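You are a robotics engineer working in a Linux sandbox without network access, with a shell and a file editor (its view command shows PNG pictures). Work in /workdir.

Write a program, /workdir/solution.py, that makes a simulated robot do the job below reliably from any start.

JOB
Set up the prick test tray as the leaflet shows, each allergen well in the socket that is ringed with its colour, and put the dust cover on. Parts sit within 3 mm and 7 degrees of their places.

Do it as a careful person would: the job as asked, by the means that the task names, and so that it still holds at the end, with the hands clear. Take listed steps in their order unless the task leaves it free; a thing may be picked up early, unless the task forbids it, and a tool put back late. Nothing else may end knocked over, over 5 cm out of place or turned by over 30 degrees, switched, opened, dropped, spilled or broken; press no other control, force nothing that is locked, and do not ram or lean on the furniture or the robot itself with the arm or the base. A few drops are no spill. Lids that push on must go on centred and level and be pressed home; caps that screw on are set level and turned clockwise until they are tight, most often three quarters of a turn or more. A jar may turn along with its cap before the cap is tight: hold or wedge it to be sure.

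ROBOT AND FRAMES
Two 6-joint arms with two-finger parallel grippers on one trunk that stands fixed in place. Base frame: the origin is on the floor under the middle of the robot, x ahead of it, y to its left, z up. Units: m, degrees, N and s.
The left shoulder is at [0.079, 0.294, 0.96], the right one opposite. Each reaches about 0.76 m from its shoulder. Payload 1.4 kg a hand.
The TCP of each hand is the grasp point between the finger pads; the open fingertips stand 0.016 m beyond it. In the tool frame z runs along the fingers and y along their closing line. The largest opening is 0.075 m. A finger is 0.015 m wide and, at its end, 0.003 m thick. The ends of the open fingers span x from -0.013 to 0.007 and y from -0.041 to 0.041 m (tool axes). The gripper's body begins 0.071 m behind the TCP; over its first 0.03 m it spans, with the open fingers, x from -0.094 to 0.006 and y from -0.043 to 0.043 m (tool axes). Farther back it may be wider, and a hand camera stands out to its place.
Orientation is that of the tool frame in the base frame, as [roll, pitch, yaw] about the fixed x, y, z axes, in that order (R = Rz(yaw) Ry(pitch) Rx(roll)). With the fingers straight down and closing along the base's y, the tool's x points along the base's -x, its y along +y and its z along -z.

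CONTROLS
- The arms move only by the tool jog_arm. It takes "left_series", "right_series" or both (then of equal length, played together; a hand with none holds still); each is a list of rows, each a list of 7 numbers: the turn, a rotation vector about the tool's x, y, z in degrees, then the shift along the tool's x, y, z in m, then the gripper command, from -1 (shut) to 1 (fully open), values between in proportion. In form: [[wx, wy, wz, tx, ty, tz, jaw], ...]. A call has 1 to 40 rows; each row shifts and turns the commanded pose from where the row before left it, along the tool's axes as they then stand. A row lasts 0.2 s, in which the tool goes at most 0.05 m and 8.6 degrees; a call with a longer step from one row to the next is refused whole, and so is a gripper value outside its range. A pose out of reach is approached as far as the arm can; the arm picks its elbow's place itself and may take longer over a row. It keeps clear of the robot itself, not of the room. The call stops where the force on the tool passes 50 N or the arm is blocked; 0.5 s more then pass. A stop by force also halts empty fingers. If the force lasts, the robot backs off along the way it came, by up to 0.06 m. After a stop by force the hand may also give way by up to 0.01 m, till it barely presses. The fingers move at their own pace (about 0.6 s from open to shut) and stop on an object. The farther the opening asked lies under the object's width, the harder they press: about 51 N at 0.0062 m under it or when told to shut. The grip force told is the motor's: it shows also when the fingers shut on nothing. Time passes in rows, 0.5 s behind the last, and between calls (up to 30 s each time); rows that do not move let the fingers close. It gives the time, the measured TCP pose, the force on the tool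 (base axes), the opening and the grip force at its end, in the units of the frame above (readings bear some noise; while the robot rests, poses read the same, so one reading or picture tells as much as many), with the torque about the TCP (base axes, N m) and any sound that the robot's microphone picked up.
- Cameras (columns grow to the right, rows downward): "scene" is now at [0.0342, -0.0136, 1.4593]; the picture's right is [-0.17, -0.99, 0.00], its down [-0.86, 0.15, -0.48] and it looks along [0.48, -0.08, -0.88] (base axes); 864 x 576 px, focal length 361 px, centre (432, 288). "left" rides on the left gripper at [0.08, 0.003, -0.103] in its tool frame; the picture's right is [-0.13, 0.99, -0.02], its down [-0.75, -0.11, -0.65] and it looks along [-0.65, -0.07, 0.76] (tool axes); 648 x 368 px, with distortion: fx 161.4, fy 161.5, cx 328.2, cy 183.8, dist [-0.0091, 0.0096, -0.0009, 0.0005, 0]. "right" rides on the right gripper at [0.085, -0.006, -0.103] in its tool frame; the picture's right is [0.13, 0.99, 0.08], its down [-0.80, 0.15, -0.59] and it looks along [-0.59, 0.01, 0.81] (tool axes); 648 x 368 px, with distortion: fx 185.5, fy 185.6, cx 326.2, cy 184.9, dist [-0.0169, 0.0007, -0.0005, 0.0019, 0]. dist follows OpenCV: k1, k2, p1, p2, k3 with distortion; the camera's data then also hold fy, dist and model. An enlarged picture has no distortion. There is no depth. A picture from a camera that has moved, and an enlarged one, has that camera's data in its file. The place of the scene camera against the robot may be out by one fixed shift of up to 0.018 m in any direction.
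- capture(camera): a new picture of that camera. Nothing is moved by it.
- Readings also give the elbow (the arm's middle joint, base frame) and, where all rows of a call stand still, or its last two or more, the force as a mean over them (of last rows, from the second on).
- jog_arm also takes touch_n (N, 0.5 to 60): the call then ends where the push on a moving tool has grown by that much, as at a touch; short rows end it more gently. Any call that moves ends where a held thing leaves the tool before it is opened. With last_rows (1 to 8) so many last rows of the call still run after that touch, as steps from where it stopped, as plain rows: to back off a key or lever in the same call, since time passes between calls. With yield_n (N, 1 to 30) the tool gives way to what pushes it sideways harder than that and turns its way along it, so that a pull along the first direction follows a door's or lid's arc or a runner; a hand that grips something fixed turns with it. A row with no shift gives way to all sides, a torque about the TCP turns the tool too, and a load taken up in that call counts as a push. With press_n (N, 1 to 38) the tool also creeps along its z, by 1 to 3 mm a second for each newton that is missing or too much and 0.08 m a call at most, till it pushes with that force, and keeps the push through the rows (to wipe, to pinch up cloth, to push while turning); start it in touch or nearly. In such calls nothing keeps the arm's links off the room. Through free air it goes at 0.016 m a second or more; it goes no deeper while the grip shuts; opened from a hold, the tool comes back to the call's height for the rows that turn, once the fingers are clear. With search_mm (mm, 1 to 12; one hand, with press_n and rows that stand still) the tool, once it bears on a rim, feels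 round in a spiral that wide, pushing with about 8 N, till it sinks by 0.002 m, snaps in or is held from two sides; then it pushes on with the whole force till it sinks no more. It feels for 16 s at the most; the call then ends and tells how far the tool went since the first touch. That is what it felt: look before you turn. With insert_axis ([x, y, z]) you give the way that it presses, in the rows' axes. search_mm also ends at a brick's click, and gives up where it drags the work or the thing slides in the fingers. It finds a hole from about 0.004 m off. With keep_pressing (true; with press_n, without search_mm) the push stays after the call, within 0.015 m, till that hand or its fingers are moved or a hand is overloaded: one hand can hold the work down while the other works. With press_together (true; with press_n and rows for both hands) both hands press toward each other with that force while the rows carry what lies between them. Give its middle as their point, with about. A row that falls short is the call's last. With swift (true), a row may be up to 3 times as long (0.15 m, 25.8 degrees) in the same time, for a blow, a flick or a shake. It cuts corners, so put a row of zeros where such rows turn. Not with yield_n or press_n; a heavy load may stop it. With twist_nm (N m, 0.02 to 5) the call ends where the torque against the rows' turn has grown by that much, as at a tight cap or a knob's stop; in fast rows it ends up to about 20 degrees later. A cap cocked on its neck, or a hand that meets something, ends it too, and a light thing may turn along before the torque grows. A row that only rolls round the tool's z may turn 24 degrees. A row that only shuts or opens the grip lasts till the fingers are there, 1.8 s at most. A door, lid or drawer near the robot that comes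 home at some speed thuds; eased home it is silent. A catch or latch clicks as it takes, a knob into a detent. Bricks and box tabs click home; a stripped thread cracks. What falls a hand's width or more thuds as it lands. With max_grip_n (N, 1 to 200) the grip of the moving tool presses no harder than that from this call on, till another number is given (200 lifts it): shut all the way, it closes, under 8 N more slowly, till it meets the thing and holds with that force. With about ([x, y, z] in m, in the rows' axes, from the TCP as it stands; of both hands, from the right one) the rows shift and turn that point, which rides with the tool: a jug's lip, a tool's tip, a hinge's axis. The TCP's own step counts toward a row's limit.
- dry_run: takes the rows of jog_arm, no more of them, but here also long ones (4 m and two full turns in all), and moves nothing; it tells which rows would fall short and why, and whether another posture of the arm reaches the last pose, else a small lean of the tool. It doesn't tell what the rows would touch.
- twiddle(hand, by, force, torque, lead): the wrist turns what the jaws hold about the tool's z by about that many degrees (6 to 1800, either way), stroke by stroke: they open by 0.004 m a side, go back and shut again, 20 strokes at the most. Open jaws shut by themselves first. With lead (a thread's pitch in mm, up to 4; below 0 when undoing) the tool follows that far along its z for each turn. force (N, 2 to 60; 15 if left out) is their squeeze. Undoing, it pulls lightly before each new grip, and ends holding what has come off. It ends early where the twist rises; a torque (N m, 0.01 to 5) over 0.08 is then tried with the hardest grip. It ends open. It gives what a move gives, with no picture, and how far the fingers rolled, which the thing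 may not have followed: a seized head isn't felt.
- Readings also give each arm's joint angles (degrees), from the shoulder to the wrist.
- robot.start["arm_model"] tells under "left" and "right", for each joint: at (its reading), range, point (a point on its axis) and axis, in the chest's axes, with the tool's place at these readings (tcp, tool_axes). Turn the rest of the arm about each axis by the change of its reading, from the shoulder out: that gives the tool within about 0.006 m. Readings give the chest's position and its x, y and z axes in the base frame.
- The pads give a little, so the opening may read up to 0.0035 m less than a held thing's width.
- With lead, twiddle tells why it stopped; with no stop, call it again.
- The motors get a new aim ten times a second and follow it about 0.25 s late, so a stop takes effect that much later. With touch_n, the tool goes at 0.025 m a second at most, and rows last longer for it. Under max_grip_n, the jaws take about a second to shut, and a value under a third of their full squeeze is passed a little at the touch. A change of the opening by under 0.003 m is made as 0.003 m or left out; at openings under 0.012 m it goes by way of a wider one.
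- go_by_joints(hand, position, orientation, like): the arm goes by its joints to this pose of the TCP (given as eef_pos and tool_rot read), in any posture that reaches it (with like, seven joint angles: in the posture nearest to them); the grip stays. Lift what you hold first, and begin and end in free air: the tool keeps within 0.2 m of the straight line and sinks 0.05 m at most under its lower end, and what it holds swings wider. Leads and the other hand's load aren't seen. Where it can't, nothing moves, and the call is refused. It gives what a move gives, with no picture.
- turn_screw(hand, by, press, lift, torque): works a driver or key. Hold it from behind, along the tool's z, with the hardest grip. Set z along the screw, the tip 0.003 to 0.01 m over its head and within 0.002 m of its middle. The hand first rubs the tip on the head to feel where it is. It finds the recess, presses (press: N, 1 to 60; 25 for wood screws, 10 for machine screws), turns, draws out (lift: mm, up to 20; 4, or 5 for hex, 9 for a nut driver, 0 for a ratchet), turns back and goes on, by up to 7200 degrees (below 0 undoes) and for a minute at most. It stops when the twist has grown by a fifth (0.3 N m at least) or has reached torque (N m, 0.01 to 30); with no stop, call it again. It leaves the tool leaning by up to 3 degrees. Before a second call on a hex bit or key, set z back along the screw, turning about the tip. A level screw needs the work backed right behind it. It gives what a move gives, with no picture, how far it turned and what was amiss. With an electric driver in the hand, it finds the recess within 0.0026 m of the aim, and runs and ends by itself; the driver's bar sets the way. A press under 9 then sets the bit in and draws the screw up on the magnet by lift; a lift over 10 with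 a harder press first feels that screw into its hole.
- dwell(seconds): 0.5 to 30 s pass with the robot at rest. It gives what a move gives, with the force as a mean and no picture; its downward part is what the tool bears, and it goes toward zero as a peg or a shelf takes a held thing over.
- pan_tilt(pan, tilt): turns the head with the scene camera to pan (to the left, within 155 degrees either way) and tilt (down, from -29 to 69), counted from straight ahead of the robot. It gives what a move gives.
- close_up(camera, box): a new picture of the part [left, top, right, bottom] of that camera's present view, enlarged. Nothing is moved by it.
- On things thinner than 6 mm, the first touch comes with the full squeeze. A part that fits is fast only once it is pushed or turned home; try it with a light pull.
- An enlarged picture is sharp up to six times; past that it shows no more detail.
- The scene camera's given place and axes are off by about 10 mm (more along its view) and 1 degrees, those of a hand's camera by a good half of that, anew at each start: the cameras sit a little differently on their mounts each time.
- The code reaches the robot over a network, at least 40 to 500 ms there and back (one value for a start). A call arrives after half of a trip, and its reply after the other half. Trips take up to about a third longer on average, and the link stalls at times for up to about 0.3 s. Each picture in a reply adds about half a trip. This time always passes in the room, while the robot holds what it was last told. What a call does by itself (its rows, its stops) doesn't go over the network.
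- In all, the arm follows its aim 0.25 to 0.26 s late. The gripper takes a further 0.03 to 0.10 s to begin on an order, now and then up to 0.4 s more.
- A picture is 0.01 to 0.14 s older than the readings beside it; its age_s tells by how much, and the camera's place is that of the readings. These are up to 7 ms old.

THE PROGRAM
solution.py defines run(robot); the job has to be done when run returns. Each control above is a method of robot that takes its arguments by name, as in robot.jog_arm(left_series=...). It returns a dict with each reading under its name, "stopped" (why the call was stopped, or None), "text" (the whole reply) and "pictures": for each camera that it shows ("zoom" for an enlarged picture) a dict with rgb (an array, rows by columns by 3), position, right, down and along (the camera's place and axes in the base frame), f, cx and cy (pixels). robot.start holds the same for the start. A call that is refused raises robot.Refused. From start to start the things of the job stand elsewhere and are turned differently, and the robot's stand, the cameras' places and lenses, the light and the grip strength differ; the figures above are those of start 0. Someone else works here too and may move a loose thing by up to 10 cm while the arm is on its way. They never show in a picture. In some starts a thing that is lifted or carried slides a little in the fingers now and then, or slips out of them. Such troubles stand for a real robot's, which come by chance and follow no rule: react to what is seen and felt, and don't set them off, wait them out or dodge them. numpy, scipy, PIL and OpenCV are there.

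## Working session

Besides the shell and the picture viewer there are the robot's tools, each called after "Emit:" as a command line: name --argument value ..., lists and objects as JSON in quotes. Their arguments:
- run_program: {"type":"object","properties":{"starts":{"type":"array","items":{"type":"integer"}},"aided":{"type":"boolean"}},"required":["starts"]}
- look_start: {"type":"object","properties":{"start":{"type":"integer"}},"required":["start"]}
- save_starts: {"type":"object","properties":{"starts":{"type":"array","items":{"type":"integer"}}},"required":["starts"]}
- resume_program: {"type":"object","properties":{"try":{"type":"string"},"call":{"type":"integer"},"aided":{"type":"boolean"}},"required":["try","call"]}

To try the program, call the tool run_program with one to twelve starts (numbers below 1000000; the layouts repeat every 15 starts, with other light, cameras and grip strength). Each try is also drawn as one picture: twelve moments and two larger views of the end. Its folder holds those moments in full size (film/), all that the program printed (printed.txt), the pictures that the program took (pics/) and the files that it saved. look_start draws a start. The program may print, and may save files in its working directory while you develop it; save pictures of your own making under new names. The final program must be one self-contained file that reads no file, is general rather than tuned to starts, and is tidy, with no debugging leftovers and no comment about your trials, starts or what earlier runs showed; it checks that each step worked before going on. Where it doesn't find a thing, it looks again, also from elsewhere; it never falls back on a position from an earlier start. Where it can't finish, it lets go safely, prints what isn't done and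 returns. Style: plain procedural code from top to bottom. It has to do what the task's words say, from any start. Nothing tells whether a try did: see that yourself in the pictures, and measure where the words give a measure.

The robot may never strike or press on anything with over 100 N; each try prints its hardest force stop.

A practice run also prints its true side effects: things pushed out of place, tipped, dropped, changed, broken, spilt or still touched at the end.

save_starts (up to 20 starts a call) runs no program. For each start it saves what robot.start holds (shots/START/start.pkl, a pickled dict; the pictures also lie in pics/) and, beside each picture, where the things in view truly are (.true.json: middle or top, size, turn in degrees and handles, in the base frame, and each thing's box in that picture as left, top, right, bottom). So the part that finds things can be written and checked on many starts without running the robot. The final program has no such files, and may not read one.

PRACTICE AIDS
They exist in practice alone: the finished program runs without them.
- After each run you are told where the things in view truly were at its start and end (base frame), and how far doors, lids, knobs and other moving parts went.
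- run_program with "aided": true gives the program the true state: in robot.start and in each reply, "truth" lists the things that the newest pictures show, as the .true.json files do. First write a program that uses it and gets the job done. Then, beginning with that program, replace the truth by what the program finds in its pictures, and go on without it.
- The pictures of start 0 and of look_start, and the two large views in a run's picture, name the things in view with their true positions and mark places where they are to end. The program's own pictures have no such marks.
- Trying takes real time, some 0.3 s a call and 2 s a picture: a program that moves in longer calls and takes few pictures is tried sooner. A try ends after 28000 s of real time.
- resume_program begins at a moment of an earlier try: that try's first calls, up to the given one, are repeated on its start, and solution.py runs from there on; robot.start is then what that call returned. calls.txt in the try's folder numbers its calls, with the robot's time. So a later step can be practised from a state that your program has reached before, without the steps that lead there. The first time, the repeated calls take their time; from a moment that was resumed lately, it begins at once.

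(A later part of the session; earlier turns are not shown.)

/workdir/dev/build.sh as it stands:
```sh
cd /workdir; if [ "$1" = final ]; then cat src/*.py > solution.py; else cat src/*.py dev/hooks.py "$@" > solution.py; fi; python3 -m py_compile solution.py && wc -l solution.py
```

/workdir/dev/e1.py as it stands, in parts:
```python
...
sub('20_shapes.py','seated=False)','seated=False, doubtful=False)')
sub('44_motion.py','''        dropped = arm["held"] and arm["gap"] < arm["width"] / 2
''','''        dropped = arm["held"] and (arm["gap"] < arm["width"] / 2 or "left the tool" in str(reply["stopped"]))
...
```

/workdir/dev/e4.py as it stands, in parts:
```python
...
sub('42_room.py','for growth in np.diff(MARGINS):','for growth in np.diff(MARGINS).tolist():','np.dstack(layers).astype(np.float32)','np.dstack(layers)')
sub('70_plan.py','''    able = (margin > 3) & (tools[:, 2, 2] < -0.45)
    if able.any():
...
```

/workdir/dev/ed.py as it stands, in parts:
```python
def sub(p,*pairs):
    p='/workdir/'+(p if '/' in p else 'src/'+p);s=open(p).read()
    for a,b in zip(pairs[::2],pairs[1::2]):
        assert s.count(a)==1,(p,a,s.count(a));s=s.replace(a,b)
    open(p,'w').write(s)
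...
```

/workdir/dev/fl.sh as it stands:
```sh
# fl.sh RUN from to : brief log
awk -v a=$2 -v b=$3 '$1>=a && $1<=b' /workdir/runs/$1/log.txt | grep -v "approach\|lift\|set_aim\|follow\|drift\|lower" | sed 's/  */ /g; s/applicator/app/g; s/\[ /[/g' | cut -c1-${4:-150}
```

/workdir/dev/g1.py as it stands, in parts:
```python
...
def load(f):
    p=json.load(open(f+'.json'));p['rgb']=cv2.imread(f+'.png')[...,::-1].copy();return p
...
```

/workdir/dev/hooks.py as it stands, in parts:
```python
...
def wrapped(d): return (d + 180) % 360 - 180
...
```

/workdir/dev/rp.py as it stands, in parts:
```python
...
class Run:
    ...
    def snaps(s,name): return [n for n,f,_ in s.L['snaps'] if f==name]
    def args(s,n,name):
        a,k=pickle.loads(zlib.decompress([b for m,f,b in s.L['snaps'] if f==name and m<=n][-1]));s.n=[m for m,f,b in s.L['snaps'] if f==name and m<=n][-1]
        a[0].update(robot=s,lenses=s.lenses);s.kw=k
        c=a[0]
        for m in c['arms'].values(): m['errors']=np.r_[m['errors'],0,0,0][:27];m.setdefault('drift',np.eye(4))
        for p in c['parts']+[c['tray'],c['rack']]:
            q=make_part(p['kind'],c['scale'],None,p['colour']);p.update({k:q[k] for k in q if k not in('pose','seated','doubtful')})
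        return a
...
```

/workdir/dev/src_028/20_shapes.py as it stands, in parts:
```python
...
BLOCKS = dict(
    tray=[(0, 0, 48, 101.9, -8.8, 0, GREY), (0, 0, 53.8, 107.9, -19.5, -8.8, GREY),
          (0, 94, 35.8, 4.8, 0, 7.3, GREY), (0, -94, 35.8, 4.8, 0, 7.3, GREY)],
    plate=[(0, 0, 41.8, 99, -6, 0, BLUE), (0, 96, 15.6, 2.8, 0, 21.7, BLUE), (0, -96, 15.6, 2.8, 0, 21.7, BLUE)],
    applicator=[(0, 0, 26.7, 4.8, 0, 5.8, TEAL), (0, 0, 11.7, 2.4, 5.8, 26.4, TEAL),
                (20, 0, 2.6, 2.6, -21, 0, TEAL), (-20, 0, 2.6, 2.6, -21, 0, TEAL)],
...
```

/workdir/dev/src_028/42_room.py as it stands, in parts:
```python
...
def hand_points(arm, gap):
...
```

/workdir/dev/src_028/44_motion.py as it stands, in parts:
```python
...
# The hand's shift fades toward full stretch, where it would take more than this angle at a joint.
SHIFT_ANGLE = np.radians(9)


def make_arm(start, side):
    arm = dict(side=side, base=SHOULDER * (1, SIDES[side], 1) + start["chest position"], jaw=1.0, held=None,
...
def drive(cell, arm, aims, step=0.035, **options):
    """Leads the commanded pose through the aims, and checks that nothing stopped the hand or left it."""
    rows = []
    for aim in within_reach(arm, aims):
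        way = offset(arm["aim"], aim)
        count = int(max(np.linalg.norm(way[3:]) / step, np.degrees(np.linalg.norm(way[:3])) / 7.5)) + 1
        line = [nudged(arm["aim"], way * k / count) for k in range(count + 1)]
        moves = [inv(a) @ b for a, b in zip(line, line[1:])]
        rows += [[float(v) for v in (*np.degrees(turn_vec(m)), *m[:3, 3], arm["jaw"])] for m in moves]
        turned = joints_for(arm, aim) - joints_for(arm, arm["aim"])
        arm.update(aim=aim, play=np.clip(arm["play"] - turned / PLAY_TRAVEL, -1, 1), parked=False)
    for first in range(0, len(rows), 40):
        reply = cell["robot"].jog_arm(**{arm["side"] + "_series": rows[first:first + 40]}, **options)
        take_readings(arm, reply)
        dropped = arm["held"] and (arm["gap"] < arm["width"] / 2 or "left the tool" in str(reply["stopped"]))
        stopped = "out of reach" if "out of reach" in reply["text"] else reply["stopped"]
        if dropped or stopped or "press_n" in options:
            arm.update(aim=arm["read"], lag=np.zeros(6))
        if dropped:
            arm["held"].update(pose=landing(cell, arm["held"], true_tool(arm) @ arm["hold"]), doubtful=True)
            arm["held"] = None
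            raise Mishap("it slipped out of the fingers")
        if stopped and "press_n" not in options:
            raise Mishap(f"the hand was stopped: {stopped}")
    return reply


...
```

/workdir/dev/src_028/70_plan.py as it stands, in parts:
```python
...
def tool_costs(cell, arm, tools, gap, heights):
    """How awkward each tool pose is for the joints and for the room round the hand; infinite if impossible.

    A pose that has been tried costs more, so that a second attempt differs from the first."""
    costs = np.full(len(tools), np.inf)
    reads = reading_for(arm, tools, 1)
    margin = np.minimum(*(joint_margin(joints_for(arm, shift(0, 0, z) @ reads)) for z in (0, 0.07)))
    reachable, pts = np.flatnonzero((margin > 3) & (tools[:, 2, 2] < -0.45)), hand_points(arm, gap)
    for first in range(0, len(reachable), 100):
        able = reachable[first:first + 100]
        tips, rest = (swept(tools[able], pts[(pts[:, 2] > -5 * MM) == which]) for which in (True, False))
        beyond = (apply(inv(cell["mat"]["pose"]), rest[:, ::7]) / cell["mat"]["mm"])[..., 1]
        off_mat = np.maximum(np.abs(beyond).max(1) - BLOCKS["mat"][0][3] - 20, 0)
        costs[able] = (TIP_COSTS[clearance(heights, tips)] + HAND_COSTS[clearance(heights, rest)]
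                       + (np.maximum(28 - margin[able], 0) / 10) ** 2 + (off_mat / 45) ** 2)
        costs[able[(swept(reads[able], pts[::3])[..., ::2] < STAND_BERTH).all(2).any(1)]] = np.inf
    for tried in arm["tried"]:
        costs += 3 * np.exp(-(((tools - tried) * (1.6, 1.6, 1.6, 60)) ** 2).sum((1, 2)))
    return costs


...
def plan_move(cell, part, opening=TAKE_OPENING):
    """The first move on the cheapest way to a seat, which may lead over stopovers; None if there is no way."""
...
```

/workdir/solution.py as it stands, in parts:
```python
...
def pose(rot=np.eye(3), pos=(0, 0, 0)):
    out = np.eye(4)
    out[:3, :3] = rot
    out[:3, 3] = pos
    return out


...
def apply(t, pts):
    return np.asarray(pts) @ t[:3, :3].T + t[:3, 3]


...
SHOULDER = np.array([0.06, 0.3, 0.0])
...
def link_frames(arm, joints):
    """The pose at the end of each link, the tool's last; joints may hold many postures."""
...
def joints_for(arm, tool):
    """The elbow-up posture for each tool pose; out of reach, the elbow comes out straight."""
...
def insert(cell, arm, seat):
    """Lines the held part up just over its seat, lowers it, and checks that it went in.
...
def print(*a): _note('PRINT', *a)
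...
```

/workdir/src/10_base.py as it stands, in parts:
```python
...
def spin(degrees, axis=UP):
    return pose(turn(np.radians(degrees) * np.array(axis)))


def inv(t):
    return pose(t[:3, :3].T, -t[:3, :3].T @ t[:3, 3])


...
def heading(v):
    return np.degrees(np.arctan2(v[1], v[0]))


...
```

View /workdir/runs/029_start135/film.png

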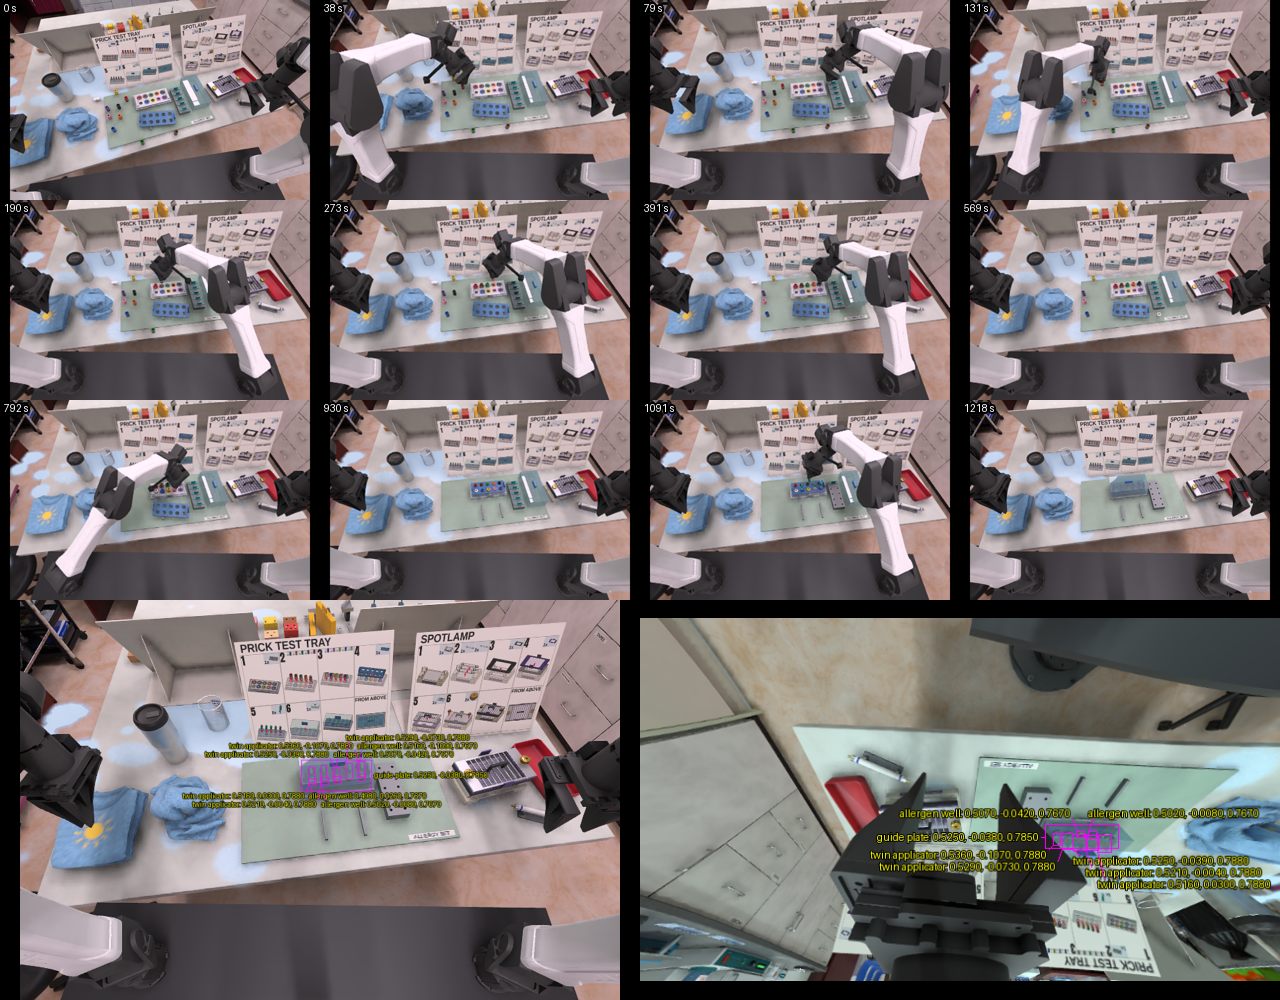

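```bash
cd /workdir/dev; cat > q.py <<'E'
import pickle, numpy as np, sys, json, cv2
sys.path.insert(0,'/workdir')
exec(open('/workdir/solution.py').read().split('# ======== development hooks')[0])
np.set_printoptions(precision=3, suppress=True, linewidth=200)
L=pickle.load(open('/workdir/runs/029_start135/log.pkl','rb'))
for i in (205,206): print(L['calls'][i][2]['text'][620:])
arm=dict(base=SHOULDER+L['start']['chest position'])
cam=json.load(open('/workdir/runs/029_start135/pics/004_scene.json'))
img=cv2.imread('/workdir/runs/029_start135/pics/004_scene.png')
img=cv2.resize(img,None,fx=2,fy=2,interpolation=cv2.INTER_CUBIC)
def pr(p):
    d=np.array(p)-cam['position']; z=d@cam['along']; return (int(2*(cam['cx']+cam['f']*(d@cam['right'])/z)),int(2*(cam['cy']+cam['f']*(d@cam['down'])/z)))
for i in (203,205):
    r=L['calls'][i][2]
    T=pose(Rotation.from_euler('xyz',r['left_tool_rot'],degrees=True).as_matrix(),r['left_eef_pos'])
    fr=link_frames(arm,joints_for(arm,T))
    print([f[:3,3] for f in fr])
    if i==205:
        for f in fr[2:]: cv2.circle(img,pr(f[:3,3]),4,(0,0,255),-1)
        c=apply(T,(0.08,0,-0.103)); print('cam',c); cv2.circle(img,pr(c),4,(0,255,0),-1)
        c=apply(T,(-0.094,0,-0.08)); print('palm',c); cv2.circle(img,pr(c),4,(255,0,0),-1)
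cv2.imwrite('q.png',img[100:800,100:1100])
E
python3 q.py
```

```text
rn about the tool's z of: [210.0, -20.0]
the left forearm leant on something, up to 9 N
chest position: [-0.0002, -0.0002, 0.9601]
chest axes: [[1.0, 0.0, 0.0002], [0.0, 1.0, 0.0002], [-0.0002, -0.0002, 1.0]]
head pan, tilt: [0.1, 60.0]
out the tool's z of: [210.0, -20.0]
the left forearm leant on something, up to 13 N
chest position: [0.0, -0.0001, 0.9601]
chest axes: [[1.0, 0.0, 0.0], [0.0, 1.0, 0.0], [0.0, 0.0, 1.0]]
head pan, tilt: [0.1, 60.0]
stops so far: 1
stopped in row 14 (left hand): the arm was blocked (forearm on something outside); the commanded pose is now the measured one
[array([0.08 , 0.303, 0.96 ]), array([0.3  , 0.344, 1.1  ]), array([0.535, 0.387, 1.02 ]), array([0.544, 0.388, 0.946]), array([0.544, 0.388, 0.946]), array([0.581, 0.294, 0.807])]
[array([0.08 , 0.303, 0.96 ]), array([0.304, 0.344, 1.093]), array([0.538, 0.387, 1.007]), array([0.554, 0.39 , 0.935]), array([0.554, 0.39 , 0.935]), array([0.603, 0.297, 0.798])]
cam [0.583 0.254 0.92 ]
palm [0.572 0.409 0.838]
```

View /workdir/dev/q.png

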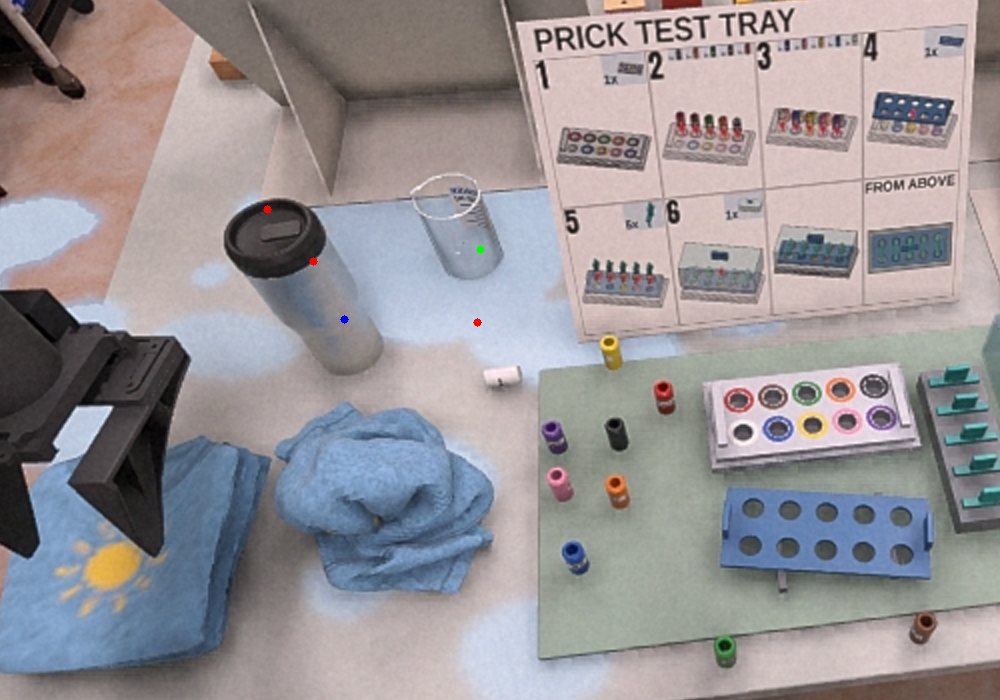

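```bash
cd /workdir/dev; cat > q.py <<'E'
import pickle, numpy as np, sys, json, cv2, glob, re, collections
exec(open('/workdir/solution.py').read().split('# ======== development hooks')[0])
np.set_printoptions(precision=3, suppress=True, linewidth=200)
kinds=collections.Counter()
for f in sorted(glob.glob('/workdir/runs/*/log.pkl')):
    try: L=pickle.load(open(f,'rb'))
    except Exception as e: print(f,e); continue
    for i,c in enumerate(L.get('calls',[])):
        r=c[2]
        if not r: continue
        for ln in r['text'].split('\n'):
            key=re.sub(r'[-\d.]+','#',ln)[:60]
            if ':' not in key: kinds[key]+=1
            if 'leant' in ln or 'forearm' in ln or 'upper arm' in ln:
                s='left' if 'left' in ln else 'right'
                print(f.split('/')[-2],i+1,ln[:70],r[s+'_eef_pos'],r[s+'_tool_rot'])
print(kinds.most_common(30))
cam=json.load(open('/workdir/runs/029_start135/pics/004_scene.json'))
def ray(u,v): return np.array(cam['along'])+np.array(cam['right'])*(u-cam['cx'])/cam['f']+np.array(cam['down'])*(v-cam['cy'])/cam['f']
def at(u,v,z):
    d=ray((u+100)/2,(v+100)/2); return cam['position']+d*(z-cam['position'][2])/d[2]
print('mug base',at(343,342,0.74),[at(275,232,z) for z in (0.9,0.92,0.94,0.96)],'beaker',at(472,255,0.74),at(447,196,0.85))
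E
python3 q.py
```

```text
029_start135 206 the left forearm leant on something, up to 9 N [0.6029, 0.2968, 0.7981] [-166.5, -20.3, -83.9]
029_start135 207 the left forearm leant on something, up to 13 N [0.6125, 0.2935, 0.801] [-164.1, -19.9, -85.7]
029_start135 207 stopped in row 14 (left hand): the arm was blocked (forearm on somethi [0.6125, 0.2935, 0.801] [-164.1, -19.9, -85.7]
[('# times; it has an f, cx and cy of its own', 15401), ('taken', 94), ('the left forearm leant on something, up to # N', 2)]
mug base [0.624 0.467 0.74 ] [array([0.626, 0.462, 0.9  ]), array([0.605, 0.445, 0.92 ]), array([0.584, 0.429, 0.94 ]), array([0.563, 0.412, 0.96 ])] beaker [0.756 0.348 0.74 ] [0.732 0.336 0.85 ]
```

```bash
cd /workdir/dev; cat pl.py; cat ed.py; nproc; diff -r ../src src_028 && echo same
```

```text
from rp import *
def tp(T):
    psi=heading(T[:3,1])-90;f=spin(psi)[:3,0];return '%d/%d'%(wrapped(psi),round(np.degrees(np.arctan2(T[:3,2]@f,-T[2,2]))))
for d in sys.argv[1:]:
    R=Run(d);o=[]
    for n in R.snaps('plan_move'):
        a=R.args(n,'plan_move')
        for m in a[0]['arms'].values(): m['tried']=[]
        m=plan_move(*a);p=a[1]
        if m is None: o.append('%s NOPLAN'%(p['colour'] or p['kind']));continue
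        e=[round(np.degrees(joints_for(m['arm'],reading_for(m['arm'],shift(0,0,.04)@t@m['grasp']['tool']))[2])) for t in(m['source'],m['target']) if t is not None]
        t=tp(m['target']@m['grasp']['tool'])
        if p['kind']=='cover' or min(e)<42 or int(t.split('/')[1])>30 or not m['final']: o.append('%s %s%s e%d'%((p['colour'] if p['kind']=='well' else p['kind'])[:4],t,'' if m['final'] else 'S',min(e)))
    print(d[-7:],'; '.join(o))
def sub(p,*pairs):
    p='/workdir/'+(p if '/' in p else 'src/'+p);s=open(p).read()
    for a,b in zip(pairs[::2],pairs[1::2]):
        assert s.count(a)==1,(p,a,s.count(a));s=s.replace(a,b)
    open(p,'w').write(s)
def setdef(p,name,text):
    import re
    p='/workdir/src/'+p;s=open(p).read();m=re.search(r'^def %s\(.*?(?=\n\n\n|\n*\Z)'%name,s,re.S|re.M);assert m,name
    s=s[:m.start()]+text.strip('\n')+s[m.end():];open(p,'w').write(re.sub(r'\n{4,}','\n\n\n',s))
2
same
```

```bash
cd /workdir/dev; cat > e.py <<'E'
from ed import *
sub('70_plan.py',
 '(off_mat / 45) ** 2)', '(off_mat / 45) ** 3)',
 '''    A pose that has been tried costs more, so that a second attempt differs from the first."""''',
 '''    Tall things may stand beside the mat, so it is dear to overhang it. A pose that has been tried costs more,
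    so that a second attempt differs from the first."""''')
sub('44_motion.py',
 '''        stopped = "out of reach" if "out of reach" in reply["text"] else reply["stopped"]
''',
 '''        stopped = next((sign for sign in WARNING_SIGNS if sign in reply["text"]), reply["stopped"])
''',
 '''SHIFT_ANGLE = np.radians(9)
''',
 '''SHIFT_ANGLE = np.radians(9)
# Words in a reply that tell of a failed move even though the call ran to its end.
WARNING_SIGNS = ("out of reach", "leant on something")
''')
E
python3 e.py; sh build.sh; cat > q.py <<'E'
from rp import *
import glob,re
def tp(T):
    psi=heading(T[:3,1])-90;f=spin(psi)[:3,0];return '%d/%d'%(wrapped(psi),round(np.degrees(np.arctan2(T[:3,2]@f,-T[2,2]))))
def om(cell,arm,T):
    b=(apply(inv(cell['mat']['pose'])@T,hand_points(arm,0.03))/cell['mat']['mm'])[:,1]
    return round(np.abs(b).max()-BLOCKS['mat'][0][3]-20)
for d in sys.argv[1:]:
    R=Run(d); lines=open('/workdir/runs/'+d+'/log.txt').read().split('\n')
    for n in R.snaps('plan_move'):
        a=R.args(n,'plan_move'); cell,p=a[:2]
        if p['pose'] is None: continue
        y=abs(apply(inv(cell['mat']['pose']),p['pose'][:3,3])[1]/cell['mat']['mm'])-BLOCKS['mat'][0][3]
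        if y<-20: continue
        m=plan_move(*a)
        old=[l for l in lines if l.startswith('%4d == '%n)][0]
        print(d[-3:],round(y),'|',' '.join(old.split()[2:8]),'|',m and '%s %s>%s w%d %s om%d'%(m['arm']['side'],tp(m['source']@m['grasp']['tool']),tp(m['target']@m['grasp']['tool']),m['grasp']['width']*1000,m['final'],om(cell,m['arm'],m['source']@m['grasp']['tool'])),flush=True)
E
timeout 550 python3 q.py $(ls ../runs | grep "^029\|^027\|^026")
```

```text
1907 solution.pyTraceback (most recent call last):
  File "/workdir/dev/q.py", line 17, in <module>
    print(d[-3:],round(y),'|',' '.join(old.split()[2:8]),'|',m and '%s %s>%s w%d %s om%d'%(m['arm']['side'],tp(m['source']@m['grasp']['tool']),tp(m['target']@m['grasp']['tool']),m['grasp']['width']*1000,m['final'],om(cell,m['arm'],m['source']@m['grasp']['tool'])),flush=True)
                                                                                                            ~~^^^^^^^^^^^^^^^^^^^^^^^^^^^^^^^^
  File "/workdir/dev/q.py", line 4, in tp
    psi=heading(T[:3,1])-90;f=spin(psi)[:3,0];return '%d/%d'%(wrapped(psi),round(np.degrees(np.arctan2(T[:3,2]@f,-T[2,2]))))
                                                              ^^^^^^^
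NameError: name 'wrapped' is not defined
```

```bash
cd /workdir/dev; diff -r ../src src_028; sed -i 's/^import glob,re/import glob,re\nwrapped=lambda d:(d+180)%360-180/' q.py; timeout 550 python3 q.py $(ls ../runs | grep "^029\|^027\|^026")
```

```text
diff -r ../src/44_motion.py src_028/44_motion.py
12,13d11
< # Words in a reply that tell of a failed move even though the call ran to its end.
< WARNING_SIGNS = ("out of reach", "leant on something")
89c87
<         stopped = next((sign for sign in WARNING_SIGNS if sign in reply["text"]), reply["stopped"])
---
>         stopped = "out of reach" if "out of reach" in reply["text"] else reply["stopped"]
diff -r ../src/70_plan.py src_028/70_plan.py
77,78c77
<     Tall things may stand beside the mat, so it is dear to overhang it. A pose that has been tried costs more,
<     so that a second attempt differs from the first."""
---
>     A pose that has been tried costs more, so that a second attempt differs from the first."""
89c88
<                        + (np.maximum(28 - margin[able], 0) / 10) ** 2 + (off_mat / 45) ** 3)
---
>                        + (np.maximum(28 - margin[able], 0) / 10) ** 2 + (off_mat / 45) ** 2)
100 24 | orange left 91/-28>-108/53 w19 c2.3 stopover | right 91/32>90/16 w19 False om48
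100 -20 | purple right 96/30>71/30 w19 c0.3 0.13 | right 96/30>71/30 w19 True om15
101 17 | orange left -12/10>36/10 w19 c0.0 stopover | left -12/10>36/10 w19 False om46
101 19 | blue left 59/40>0/40 w19 c0.8 0.14 | left 59/40>0/40 w19 True om45
101 20 | yellow left 71/40>-12/40 w19 c0.8 0.14 | left 71/40>-12/40 w19 True om39
105 34 | white left 98/-21>-48/57 w19 c2.3 stopover | left 8/18>0/18 w36 False om64
106 29 | brown left -93/0>45/0 w19 c3.3 stopover | left -93/-20>45/-20 w19 False om79
107 6 | red right 72/40>72/40 w19 c0.8 0.11 | right 72/40>72/40 w19 True om31
107 -5 | pink left -24/-20>-143/-20 w19 c0.8 0.14 | left -36/-20>-143/-20 w19 True om23
109 25 | yellow right 83/30>59/30 w18 c0.3 0.13 | right 83/30>59/30 w18 True om71
109 -17 | pink left 11/30>-84/30 w18 c0.3 0.12 | left 11/30>-84/30 w18 True om14
109 0 | purple left 12/30>-72/30 w18 c0.3 0.10 | left 12/30>-72/30 w18 True om32
110 -16 | orange left 13/30>45/16 w18 c3.3 stopover | left 13/30>45/16 w18 False om19
110 40 | white right 71/30>72/30 w18 c0.3 0.14 | right 83/40>84/40 w18 True om66
110 40 | purple left 11/30>-83/30 w18 c0.3 0.15 | left 11/30>-83/30 w18 True om75
111 24 | green left 85/-1>90/0 w18 c3.3 stopover | left 85/-1>90/-14 w18 False om103
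111 16 | black left 83/40>-83/40 w18 c0.8 0.13 | left 83/40>-83/40 w18 True om36
111 28 | blue left 0/30>47/30 w18 c0.3 0.13 | left 0/30>47/30 w18 True om60
114 -18 | brown left 0/40>-48/40 w19 c0.8 stopover | left 0/40>-48/40 w19 False om10
114 7 | green right 119/30>48/30 w19 c0.3 0.13 | right 95/30>48/30 w19 True om45
115 20 | orange left 90/-32>-108/53 w19 c2.3 stopover | left 90/18>-90/34 w19 False om87
115 -18 | purple right 95/30>-59/30 w19 c0.3 0.15 | right 95/30>-59/30 w19 True om17
116 17 | orange left -12/10>24/10 w19 c0.0 stopover | left -12/10>24/10 w19 False om46
116 20 | blue left 59/40>11/40 w19 c0.8 0.13 | left 59/40>11/40 w19 True om45
116 20 | yellow left 71/40>-11/40 w19 c0.8 0.16 | left 71/40>-11/40 w19 True om39
117 -2 | orange left 96/30>-84/30 w19 c0.3 0.12 | left 96/30>-84/30 w19 True om39
118 -15 | black right 95/30>84/30 w19 c0.3 0.13 | right 95/30>84/30 w19 True om24
118 28 | white left 0/20>-60/20 w19 c0.1 0.12 | left 0/20>-60/20 w19 True om56
119 -20 | brown left 0/10>-71/10 w20 c0.0 0.14 | left -11/10>-71/10 w20 True om23
120 34 | white left 7/18>-135/6 w36 c2.1 stopover | left 7/18>-135/6 w36 False om64
121 19 | brown left -103/-10>45/-24 w19 c2.3 stopover | left -103/-10>45/-24 w19 False om96
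123 26 | red left -11/-10>84/-10 w18 c0.3 0.13 | left -11/-10>84/-10 w18 True om53
124 22 | yellow right 83/30>60/30 w18 c0.3 0.14 | right 83/30>60/30 w18 True om68
124 -3 | purple left 12/30>-71/30 w18 c0.3 0.12 | left 12/30>-71/30 w18 True om29
125 -17 | orange left 17/30>45/16 w18 c3.3 stopover | left 17/30>-90/16 w18 False om20
125 40 | white right 95/30>83/30 w18 c0.3 0.13 | right 83/40>71/40 w18 True om65
125 40 | purple left 11/30>-84/30 w18 c0.3 0.12 | left 11/30>-84/30 w18 True om75
127 35 | orange left 71/30>0/30 w18 c0.3 0.14 | right 71/40>108/40 w18 True om59
127 -7 | white right 84/30>72/30 w18 c0.3 0.13 | right 84/30>72/30 w18 True om32
127 26 | pink left -11/20>-95/20 w18 c0.1 0.14 | left -11/20>-95/20 w18 True om55
135 32 | white left 100/-20>0/57 w19 c2.3 stopover | left 10/42>-135/6 w36 False om60
135 29 | white left 99/-1>-135/0 w19 c3.3 stopover | left 9/42>-135/6 w36 False om59
150 34 | white left 97/-31>-48/53 w19 c2.3 stopover | left 7/18>-135/6 w36 False om64
165 34 | white left 7/18>-135/6 w35 c2.1 stopover | left 7/18>-135/6 w35 False om63
```

```bash
cd /workdir/dev; sh build.sh; python3 mock.py 023_start3 | tail -2 | cut -c1-150
```

```text
1907 solution.py
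['plate: the tray is not where it was', 'cover: the tray is not where it was', 'The tray is set up and covered.'] calls 423 real 65 cpu 68 MB 278
 56 == red left -12/-10>84/-10 w18 c0.3 0.13 t=105 | 73 == brown left -23/30>-96/30 w18 c0.3 0.11 t=0 | 90 == green right 48/30>72/30 w18 c0.3 0.14 t=
```

Emit:
run_program --starts '[135,180,151,156,145,160]'

```text
start 135: the program ran to its end; ended at 1158 s after 561 calls; force stops 0; side effects: none; picture: runs/030_start135/film.png
truly, at the start (base frame, m): allergen well middle [0.539, 0.105, 0.762], turned -69.0 degrees; allergen well middle [0.305, -0.134, 0.754], turned -170.0 degrees; allergen well middle [0.282, 0.036, 0.754], turned -37.0 degrees; allergen well middle [0.432, 0.141, 0.762], turned -104.0 degrees; allergen well middle [0.495, 0.148, 0.762], turned 76.0 degrees; allergen well middle [0.575, 0.276, 0.745], turned -170.0 degrees; allergen well middle [0.364, 0.172, 0.762], turned -63.0 degrees; allergen well middle [0.594, 0.163, 0.762], turned -143.0 degrees; allergen well middle [0.439, 0.195, 0.762], turned 36.0 degrees; allergen well middle [0.491, 0.207, 0.762], turned -84.0 degrees; guide plate middle [0.395, -0.053, 0.768], turned -93.0 degrees; twin applicator middle [0.422, -0.202, 0.771], turned -172.0 degrees; twin applicator middle [0.456, -0.197, 0.771], turned -172.0 degrees; twin applicator middle [0.489, -0.192, 0.771], turned -172.0 degrees; twin applicator middle [0.523, -0.188, 0.771], turned -172.0 degrees; twin applicator middle [0.557, -0.183, 0.771], turned -172.0 degrees
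truly, at the end (base frame, m): allergen well middle [0.535, 0.031, 0.767], turned -119.0 degrees; allergen well middle [0.539, -0.003, 0.767], turned -61.0 degrees; allergen well middle [0.544, -0.037, 0.767], turned -51.0 degrees; allergen well middle [0.548, -0.071, 0.767], turned -92.0 degrees; allergen well middle [0.553, -0.104, 0.767], turned -159.0 degrees; allergen well middle [0.498, 0.025, 0.767], turned -164.0 degrees; allergen well middle [0.502, -0.008, 0.767], turned -27.0 degrees; allergen well middle [0.506, -0.042, 0.767], turned 132.0 degrees; allergen well middle [0.511, -0.075, 0.767], turned -51.0 degrees; allergen well middle [0.516, -0.109, 0.767], turned -38.0 degrees; guide plate middle [0.526, -0.04, 0.785], turned -82.0 degrees; twin applicator middle [0.525, -0.039, 0.788], turned -82.0 degrees; twin applicator middle [0.535, -0.107, 0.788], turned -83.0 degrees; twin applicator middle [0.522, -0.006, 0.788], turned -82.0 degrees; twin applicator middle [0.529, -0.074, 0.788], turned -83.0 degrees; twin applicator middle [0.517, 0.029, 0.788], turned -82.0 degrees
['The tray is set up and covered.'] calls 561 real 1365 cpu 129 MB 266

start 180: the program ran to its end; ended at 1711 s after 675 calls; force stops 0; side effects: none; picture: runs/030_start180/film.png
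truly, at the start (base frame, m): allergen well middle [0.539, 0.105, 0.762], turned -69.0 degrees; allergen well middle [0.305, -0.134, 0.754], turned -170.0 degrees; allergen well middle [0.282, 0.036, 0.754], turned -37.0 degrees; allergen well middle [0.432, 0.141, 0.762], turned -104.0 degrees; allergen well middle [0.495, 0.148, 0.762], turned 76.0 degrees; allergen well middle [0.573, 0.273, 0.745], turned -175.0 degrees; allergen well middle [0.364, 0.172, 0.762], turned -63.0 degrees; allergen well middle [0.594, 0.163, 0.762], turned -143.0 degrees; allergen well middle [0.439, 0.195, 0.762], turned 36.0 degrees; allergen well middle [0.491, 0.207, 0.762], turned -84.0 degrees; guide plate middle [0.395, -0.053, 0.768], turned -93.0 degrees; twin applicator middle [0.422, -0.202, 0.771], turned -172.0 degrees; twin applicator middle [0.456, -0.197, 0.771], turned -172.0 degrees; twin applicator middle [0.489, -0.192, 0.771], turned -172.0 degrees; twin applicator middle [0.523, -0.188, 0.771], turned -172.0 degrees; twin applicator middle [0.557, -0.183, 0.771], turned -172.0 degrees
truly, at the end (base frame, m): allergen well middle [0.536, 0.031, 0.767], turned -142.0 degrees; allergen well middle [0.541, -0.002, 0.767], turned -74.0 degrees; allergen well middle [0.545, -0.036, 0.767], turned -27.0 degrees; allergen well middle [0.55, -0.07, 0.767], turned -88.0 degrees; allergen well middle [0.554, -0.104, 0.767], turned -125.0 degrees; allergen well middle [0.498, 0.026, 0.767], turned 156.0 degrees; allergen well middle [0.503, -0.007, 0.767], turned 132.0 degrees; allergen well middle [0.507, -0.041, 0.767], turned -144.0 degrees; allergen well middle [0.512, -0.075, 0.767], turned -26.0 degrees; allergen well middle [0.517, -0.109, 0.767], turned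 -169.0 degrees; guide plate middle [0.527, -0.039, 0.785], turned -82.0 degrees; twin applicator middle [0.53, -0.074, 0.788], turned -82.0 degrees; twin applicator middle [0.518, 0.03, 0.788], turned 98.0 degrees; twin applicator middle [0.523, -0.004, 0.788], turned 98.0 degrees; twin applicator middle [0.527, -0.038, 0.788], turned -82.0 degrees; twin applicator middle [0.536, -0.106, 0.788], turned -81.0 degrees
['blue well: it does not lie as it was seen', 'blue well: the hand was stopped: out of reach', 'blue well: the hand was stopped: out of reach', 'blue well: the hand was stopped: out of reach', 'blue well: it does not lie as it was seen', 'The tray is set up and covered.'] calls 675 real 2066 cpu 241 MB 271

start 151: the program ran to its end; ended at 1098 s after 532 calls; force stops 2, the hardest at 50 N; side effects: none; picture: runs/030_start151/film.png
truly, at the start (base frame, m): allergen well middle [0.308, 0.118, 0.764], turned -82.0 degrees; allergen well middle [0.621, 0.309, 0.747], turned 177.0 degrees; allergen well middle [0.606, 0.174, 0.764], turned -117.0 degrees; allergen well middle [0.291, 0.02, 0.756], turned 126.0 degrees; allergen well middle [0.55, 0.167, 0.764], turned 7.0 degrees; allergen well middle [0.288, 0.212, 0.756], turned -9.0 degrees; allergen well middle [0.504, 0.163, 0.764], turned 171.0 degrees; allergen well middle [0.599, 0.122, 0.763], turned -111.0 degrees; allergen well middle [0.491, 0.223, 0.764], turned 100.0 degrees; allergen well middle [0.619, -0.006, 0.763], turned 112.0 degrees; guide plate middle [0.366, -0.004, 0.77], turned 99.0 degrees; twin applicator middle [0.39, -0.152, 0.773], turned -3.0 degrees; twin applicator middle [0.426, -0.152, 0.773], turned -179.0 degrees; twin applicator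 middle [0.461, -0.153, 0.773], turned 179.0 degrees; twin applicator middle [0.497, -0.154, 0.773], turned 179.0 degrees; twin applicator middle [0.532, -0.154, 0.773], turned 179.0 degrees
truly, at the end (base frame, m): allergen well middle [0.544, 0.07, 0.769], turned -60.0 degrees; allergen well middle [0.544, 0.035, 0.769], turned -1.0 degrees; allergen well middle [0.543, -0.037, 0.769], turned 127.0 degrees; allergen well middle [0.505, 0.071, 0.769], turned -129.0 degrees; allergen well middle [0.504, 0.035, 0.769], turned -92.0 degrees; allergen well middle [0.504, -0.001, 0.769], turned -121.0 degrees; allergen well middle [0.504, -0.036, 0.769], turned 17.0 degrees; allergen well middle [0.502, -0.072, 0.769], turned 75.0 degrees; guide plate middle [0.524, -0.001, 0.788], turned 89.0 degrees; twin applicator middle [0.525, 0.069, 0.791], turned -91.0 degrees; twin applicator middle [0.525, -0.001, 0.791], turned 89.0 degrees; twin applicator middle [0.525, -0.036, 0.791], turned 89.0 degrees; twin applicator middle [0.521, -0.074, 0.791], turned -91.0 degrees; twin applicator middle [0.525, 0.036, 0.791], turned -90.0 degrees; dust cover middle [0.524, -0.001, 0.801], turned -91.0 degrees; face wash bottle middle [0.334, 0.425, 0.796], turned 16.0 degrees
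['The tray is set up and covered.'] calls 532 real 1347 cpu 139 MB 252

start 156: the program ran to its end; ended at 1278 s after 562 calls; force stops 0; side effects: none; picture: runs/030_start156/film.png
truly, at the start (base frame, m): allergen well middle [0.402, 0.167, 0.76], turned 8.0 degrees; allergen well middle [0.554, 0.154, 0.76], turned 51.0 degrees; allergen well middle [0.613, 0.303, 0.744], turned 174.0 degrees; allergen well middle [0.466, 0.269, 0.76], turned 119.0 degrees; allergen well middle [0.473, 0.305, 0.752], turned -13.0 degrees; allergen well middle [0.331, 0.164, 0.76], turned 0.0 degrees; allergen well middle [0.546, 0.311, 0.752], turned 44.0 degrees; allergen well middle [0.554, 0.246, 0.76], turned 70.0 degrees; allergen well middle [0.61, 0.019, 0.76], turned -128.0 degrees; allergen well middle [0.494, 0.151, 0.76], turned -120.0 degrees; guide plate middle [0.389, 0.045, 0.766], turned 91.0 degrees; twin applicator middle [0.388, -0.115, 0.769], turned 176.0 degrees; twin applicator middle [0.422, -0.117, 0.769], turned 176.0 degrees; twin applicator middle [0.455, -0.12, 0.769], turned 176.0 degrees; twin applicator middle [0.489, -0.122, 0.769], turned 176.0 degrees; twin applicator middle [0.522, -0.125, 0.769], turned 176.0 degrees
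truly, at the end (base frame, m): allergen well middle [0.546, 0.085, 0.765], turned 29.0 degrees; allergen well middle [0.544, 0.052, 0.765], turned 77.0 degrees; allergen well middle [0.542, 0.018, 0.765], turned 118.0 degrees; allergen well middle [0.539, -0.015, 0.765], turned 47.0 degrees; allergen well middle [0.537, -0.048, 0.765], turned -50.0 degrees; allergen well middle [0.509, 0.088, 0.765], turned 27.0 degrees; allergen well middle [0.507, 0.054, 0.765], turned 83.0 degrees; allergen well middle [0.504, 0.021, 0.765], turned 81.0 degrees; allergen well middle [0.5, -0.046, 0.765], turned -109.0 degrees; guide plate middle [0.523, 0.02, 0.783], turned 86.0 degrees; twin applicator middle [0.523, 0.021, 0.785], turned 85.0 degrees; twin applicator middle [0.526, 0.054, 0.785], turned 85.0 degrees; twin applicator middle [0.519, -0.046, 0.785], turned -95.0 degrees; twin applicator middle [0.527, 0.087, 0.785], turned 86.0 degrees; twin applicator middle [0.52, -0.014, 0.785], turned -94.0 degrees; dust cover middle [0.524, 0.02, 0.795], turned 86.0 degrees
['green well: the hand was stopped: out of reach', 'black well: it slid in the fingers', 'The tray is set up and covered.'] calls 562 real 1557 cpu 118 MB 256

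start 145: the program ran to its end; ended at 1044 s after 512 calls; force stops 0; side effects: none; picture: runs/030_start145/film.png
truly, at the start (base frame, m): allergen well middle [0.506, 0.017, 0.769], turned 60.0 degrees; allergen well middle [0.435, 0.217, 0.769], turned -93.0 degrees; allergen well middle [0.486, 0.191, 0.769], turned -101.0 degrees; allergen well middle [0.26, 0.269, 0.753], turned -179.0 degrees; allergen well middle [0.382, 0.13, 0.769], turned -49.0 degrees; allergen well middle [0.281, 0.181, 0.769], turned -111.0 degrees; allergen well middle [0.194, 0.008, 0.761], turned -102.0 degrees; allergen well middle [0.377, 0.226, 0.769], turned -37.0 degrees; allergen well middle [0.446, 0.149, 0.769], turned 100.0 degrees; allergen well middle [0.217, 0.218, 0.769], turned 105.0 degrees; guide plate middle [0.303, -0.028, 0.776], turned 97.0 degrees; twin applicator middle [0.317, -0.179, 0.778], turned -174.0 degrees; twin applicator middle [0.352, -0.175, 0.778], turned -174.0 degrees; twin applicator middle [0.386, -0.172, 0.778], turned 3.0 degrees; twin applicator middle [0.421, -0.168, 0.778], turned -174.0 degrees; twin applicator middle [0.456, -0.164, 0.778], turned -174.0 degrees
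truly, at the end (base frame, m): allergen well middle [0.44, 0.054, 0.775], turned 0.0 degrees; allergen well middle [0.444, 0.021, 0.775], turned -175.0 degrees; allergen well middle [0.448, -0.015, 0.775], turned 126.0 degrees; allergen well middle [0.451, -0.049, 0.775], turned 44.0 degrees; allergen well middle [0.455, -0.084, 0.775], turned -62.0 degrees; allergen well middle [0.401, 0.05, 0.775], turned -89.0 degrees; allergen well middle [0.406, 0.017, 0.775], turned 113.0 degrees; allergen well middle [0.409, -0.018, 0.775], turned -106.0 degrees; allergen well middle [0.413, -0.053, 0.775], turned 6.0 degrees; allergen well middle [0.416, -0.088, 0.775], turned 75.0 degrees; guide plate middle [0.428, -0.016, 0.793], turned 96.0 degrees; twin applicator middle [0.42, 0.052, 0.796], turned -85.0 degrees; twin applicator middle [0.431, -0.052, 0.796], turned -83.0 degrees; twin applicator middle [0.424, 0.02, 0.796], turned 96.0 degrees; twin applicator middle [0.427, -0.016, 0.796], turned -83.0 degrees; twin applicator middle [0.435, -0.086, 0.796], turned -85.0 degrees
['blue well: it slid in the fingers', 'blue well: it slid in the fingers', 'The tray is set up and covered.'] calls 512 real 1267 cpu 112 MB 258

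start 160: the program ran to its end; ended at 1297 s after 562 calls; force stops 0; side effects: none; picture: runs/030_start160/film.png
truly, at the start (base frame, m): allergen well middle [0.506, 0.017, 0.769], turned 60.0 degrees; allergen well middle [0.435, 0.217, 0.769], turned -93.0 degrees; allergen well middle [0.486, 0.191, 0.769], turned -101.0 degrees; allergen well middle [0.265, 0.267, 0.753], turned 1.0 degrees; allergen well middle [0.382, 0.13, 0.769], turned -49.0 degrees; allergen well middle [0.281, 0.181, 0.769], turned -111.0 degrees; allergen well middle [0.194, 0.008, 0.761], turned -102.0 degrees; allergen well middle [0.377, 0.226, 0.769], turned -37.0 degrees; allergen well middle [0.446, 0.149, 0.769], turned 100.0 degrees; allergen well middle [0.217, 0.218, 0.769], turned 105.0 degrees; guide plate middle [0.303, -0.028, 0.776], turned 97.0 degrees; twin applicator middle [0.317, -0.179, 0.778], turned -174.0 degrees; twin applicator middle [0.352, -0.175, 0.778], turned -174.0 degrees; twin applicator middle [0.386, -0.172, 0.778], turned 3.0 degrees; twin applicator middle [0.421, -0.168, 0.778], turned -174.0 degrees; twin applicator middle [0.456, -0.164, 0.778], turned -174.0 degrees
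truly, at the end (base frame, m): allergen well middle [0.44, 0.055, 0.775], turned 9.0 degrees; allergen well middle [0.444, 0.02, 0.775], turned -174.0 degrees; allergen well middle [0.448, -0.014, 0.775], turned 119.0 degrees; allergen well middle [0.451, -0.049, 0.775], turned 35.0 degrees; allergen well middle [0.455, -0.084, 0.775], turned -138.0 degrees; allergen well middle [0.402, 0.051, 0.775], turned -109.0 degrees; allergen well middle [0.405, 0.016, 0.775], turned 137.0 degrees; allergen well middle [0.409, -0.018, 0.775], turned -15.0 degrees; allergen well middle [0.413, -0.053, 0.775], turned 17.0 degrees; allergen well middle [0.417, -0.088, 0.775], turned 91.0 degrees; guide plate middle [0.429, -0.016, 0.793], turned 96.0 degrees; twin applicator middle [0.421, 0.053, 0.796], turned -83.0 degrees; twin applicator middle [0.429, -0.016, 0.796], turned -86.0 degrees; twin applicator middle [0.424, 0.018, 0.796], turned 96.0 degrees; twin applicator middle [0.432, -0.051, 0.796], turned -87.0 degrees; twin applicator middle [0.437, -0.085, 0.796], turned -86.0 degrees
['purple well: it does not lie as it was seen', 'cover: it slid in the fingers', 'cover: it slid in the fingers', 'cover: it slipped out of the fingers', 'The tray is set up and covered.'] calls 562 real 1548 cpu 136 MB 276
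```

```bash
cd /workdir/dev; a=$(grep "== blue" ../runs/030_start180/log.txt | head -1 | awk '{print $1}'); b=$(grep "== yellow" ../runs/030_start180/log.txt | head -1 | awk '{print $1}'); grep "== white" ../runs/030_start180/log.txt; sh fl.sh 030_start180 $a $b 130 | grep -v "hold \|grip" | head -60; echo; grep -n "STOP\|FEEL" ../runs/030_start151/log.txt | cut -c1-200; echo; grep -B7 -A1 "out of reach" ../runs/030_start156/log.txt | cut -c1-170
```

```text
 230 == white left 8/18>-135/6 w36 c2.1 stopover t90 8.43 t=551
 246 == white right 135/33>144/-47 w19 c2.3 stopover t13 8.25 t=607
 261 == white left -84/30>-60/30 w19 c0.3  0.14 t=661
 283 seated tray=0.84 well=0.84 [0.5 -0. 0.1 -0.6 -0.4 0. ]
 283 == blue right 23/30>59/30 w19 c0.3 0.14 t=716
 289 resting well=0.08 None
 289 PRINT blue well: it does not lie as it was seen
 294 INSPECT well=0.26 None right [360.3 169.7 769. ] t0 
 302 candidates well 64 10.65
 305 INSPECT well=0.84 [-3.3 -1.5 5. -0.1 -0.2 179.6] right [297.2 123.2 765.4] t90 
 305 == blue right 34/39>144/-45 w19 c2.3 stopover t7 8.16 t=784
 309 resting well=0.84 [1.2 0.6 -2.2 0.8 -0.5 -0.3]
 310 PRINT blue well: the hand was stopped: out of reach
 315 INSPECT well=0.85 [0.2 -0.9 -1.7 -74.8 -51.5 0.1] right [297.4 122.3 763.7] t89 
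 315 == blue right 34/38>144/-45 w19 c2.3 stopover t7 8.34 t=816
 318 PRINT blue well: the hand was stopped: out of reach
 323 INSPECT well=0.81 [0.2 1. 1.3 10.2 6.3 -0.1] right [297.6 123.3 765. ] t90 
 323 == blue right 34/51>-96/-40 w19 c2.3 stopover t0 8.56 t=844
 325 PRINT blue well: the hand was stopped: out of reach
 330 INSPECT well=0.78 [1.4 3.3 -6.5 -0.5 0.8 0.5] right [299. 126.7 758.6] t89 
 330 == blue left 35/-1>-135/0 w19 c2.3 stopover t90 8.65 t=871
 336 resting well=0.84 [-0. -2.3 1.7 7.1 5. -0.2]
 348 INSPECT well=0.81 [-0.5 -2.7 -2.3 -2.9 -4.3 -179.2] left [319.7 56.7 757.8] t86 
 348 == blue left -134/-27>0/53 w19 c2.3 stopover t7 8.14 t=936
 352 resting well=0.85 [2.1 -0.2 2.7 1.3 -2. -0.2]
 361 == blue right 0/20>59/20 w19 c0.1 0.14 t=981
 367 resting well=0.73 [7.5 -0.3 0.5 180. 0. 0.2]
 367 PRINT blue well: it does not lie as it was seen
 372 INSPECT well=0.71 [7.2 -0.7 -0.8 -179.6 -7.1 0. ] right [362.6 -195.4 768.2] t179 
 372 == blue left 0/50>-135/-26 w19 c2.3 stopover t104 9.01 t=1013
 378 resting well=0.81 [-0.5 1.2 2.6 -0.4 0.1 -12.5]
 387 == yellow left 0/30>0/30 w19 c0.3 0.14 t=1068

21:  81 STOP stopped in row 5 (left hand): the force on the tool passed its limit at 50 N (the readings are from after the stop); the commanded pose is now the mea
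22:  81   FEEL [ -1.6  -1.5 -13.9  -0.    0.9   0.5] [1.1 0.3 0. ] t 5.00 
145: 238 STOP stopped in row 5 (left hand): the force on the tool passed its limit at 50 N (the readings are from after the stop); the commanded pose is now the mea
146: 238   FEEL [ -0.3  -0.4 -14.2   0.6   1.9   0.4] [ 1.1  0.4 -0.4] t 7.90 
167: 262   FEEL [ -1.5  -0.1 -12.8   0.7   0.3  -0.7] [ 1.  -0.4  0. ] t 4.10 

 130   INSPECT well=0.79 [-3.5  0.4 -3.  -2.2 -7.9  0.4] left [352.1 228.8 749.1] t92 
 130 == green left 90/-22>0/57 w18 c2.3 stopover t13 7.57 t=301
 133   approach x1 [ 0.6  0.9  1.   0.2  0.4 -0.2] F [-0.4  0.9  0.9]
 134   resting well=0.83 [-0.8  1.2 -3.   3.2 13.3 -0.1]
 138   approach x4 [ 0.6 -0.1  3.  -0.1  0.1  0.2] F [-1.   2.9  9.2]
 139   grip 17.00 F [-0.2  0.   4.9]
 140   lift [-1.4  0.1 31.6  0.4  0.5 -0.2] gap 17.00
 142 SOUND left hand out of reach, approached as far as the arm can: row 1 (row 1: the arm would meet the robot's body; short by 0.008 m and 0.0 degrees)
 142 PRINT green well: the hand was stopped: out of reach
 143   set_aim [0. 0. 8. 0. 0. 0.] -> [-0.3  2.3  2.   0.6  0.3  0. ] [-0.5  0.3 -0.5] 0.90
```

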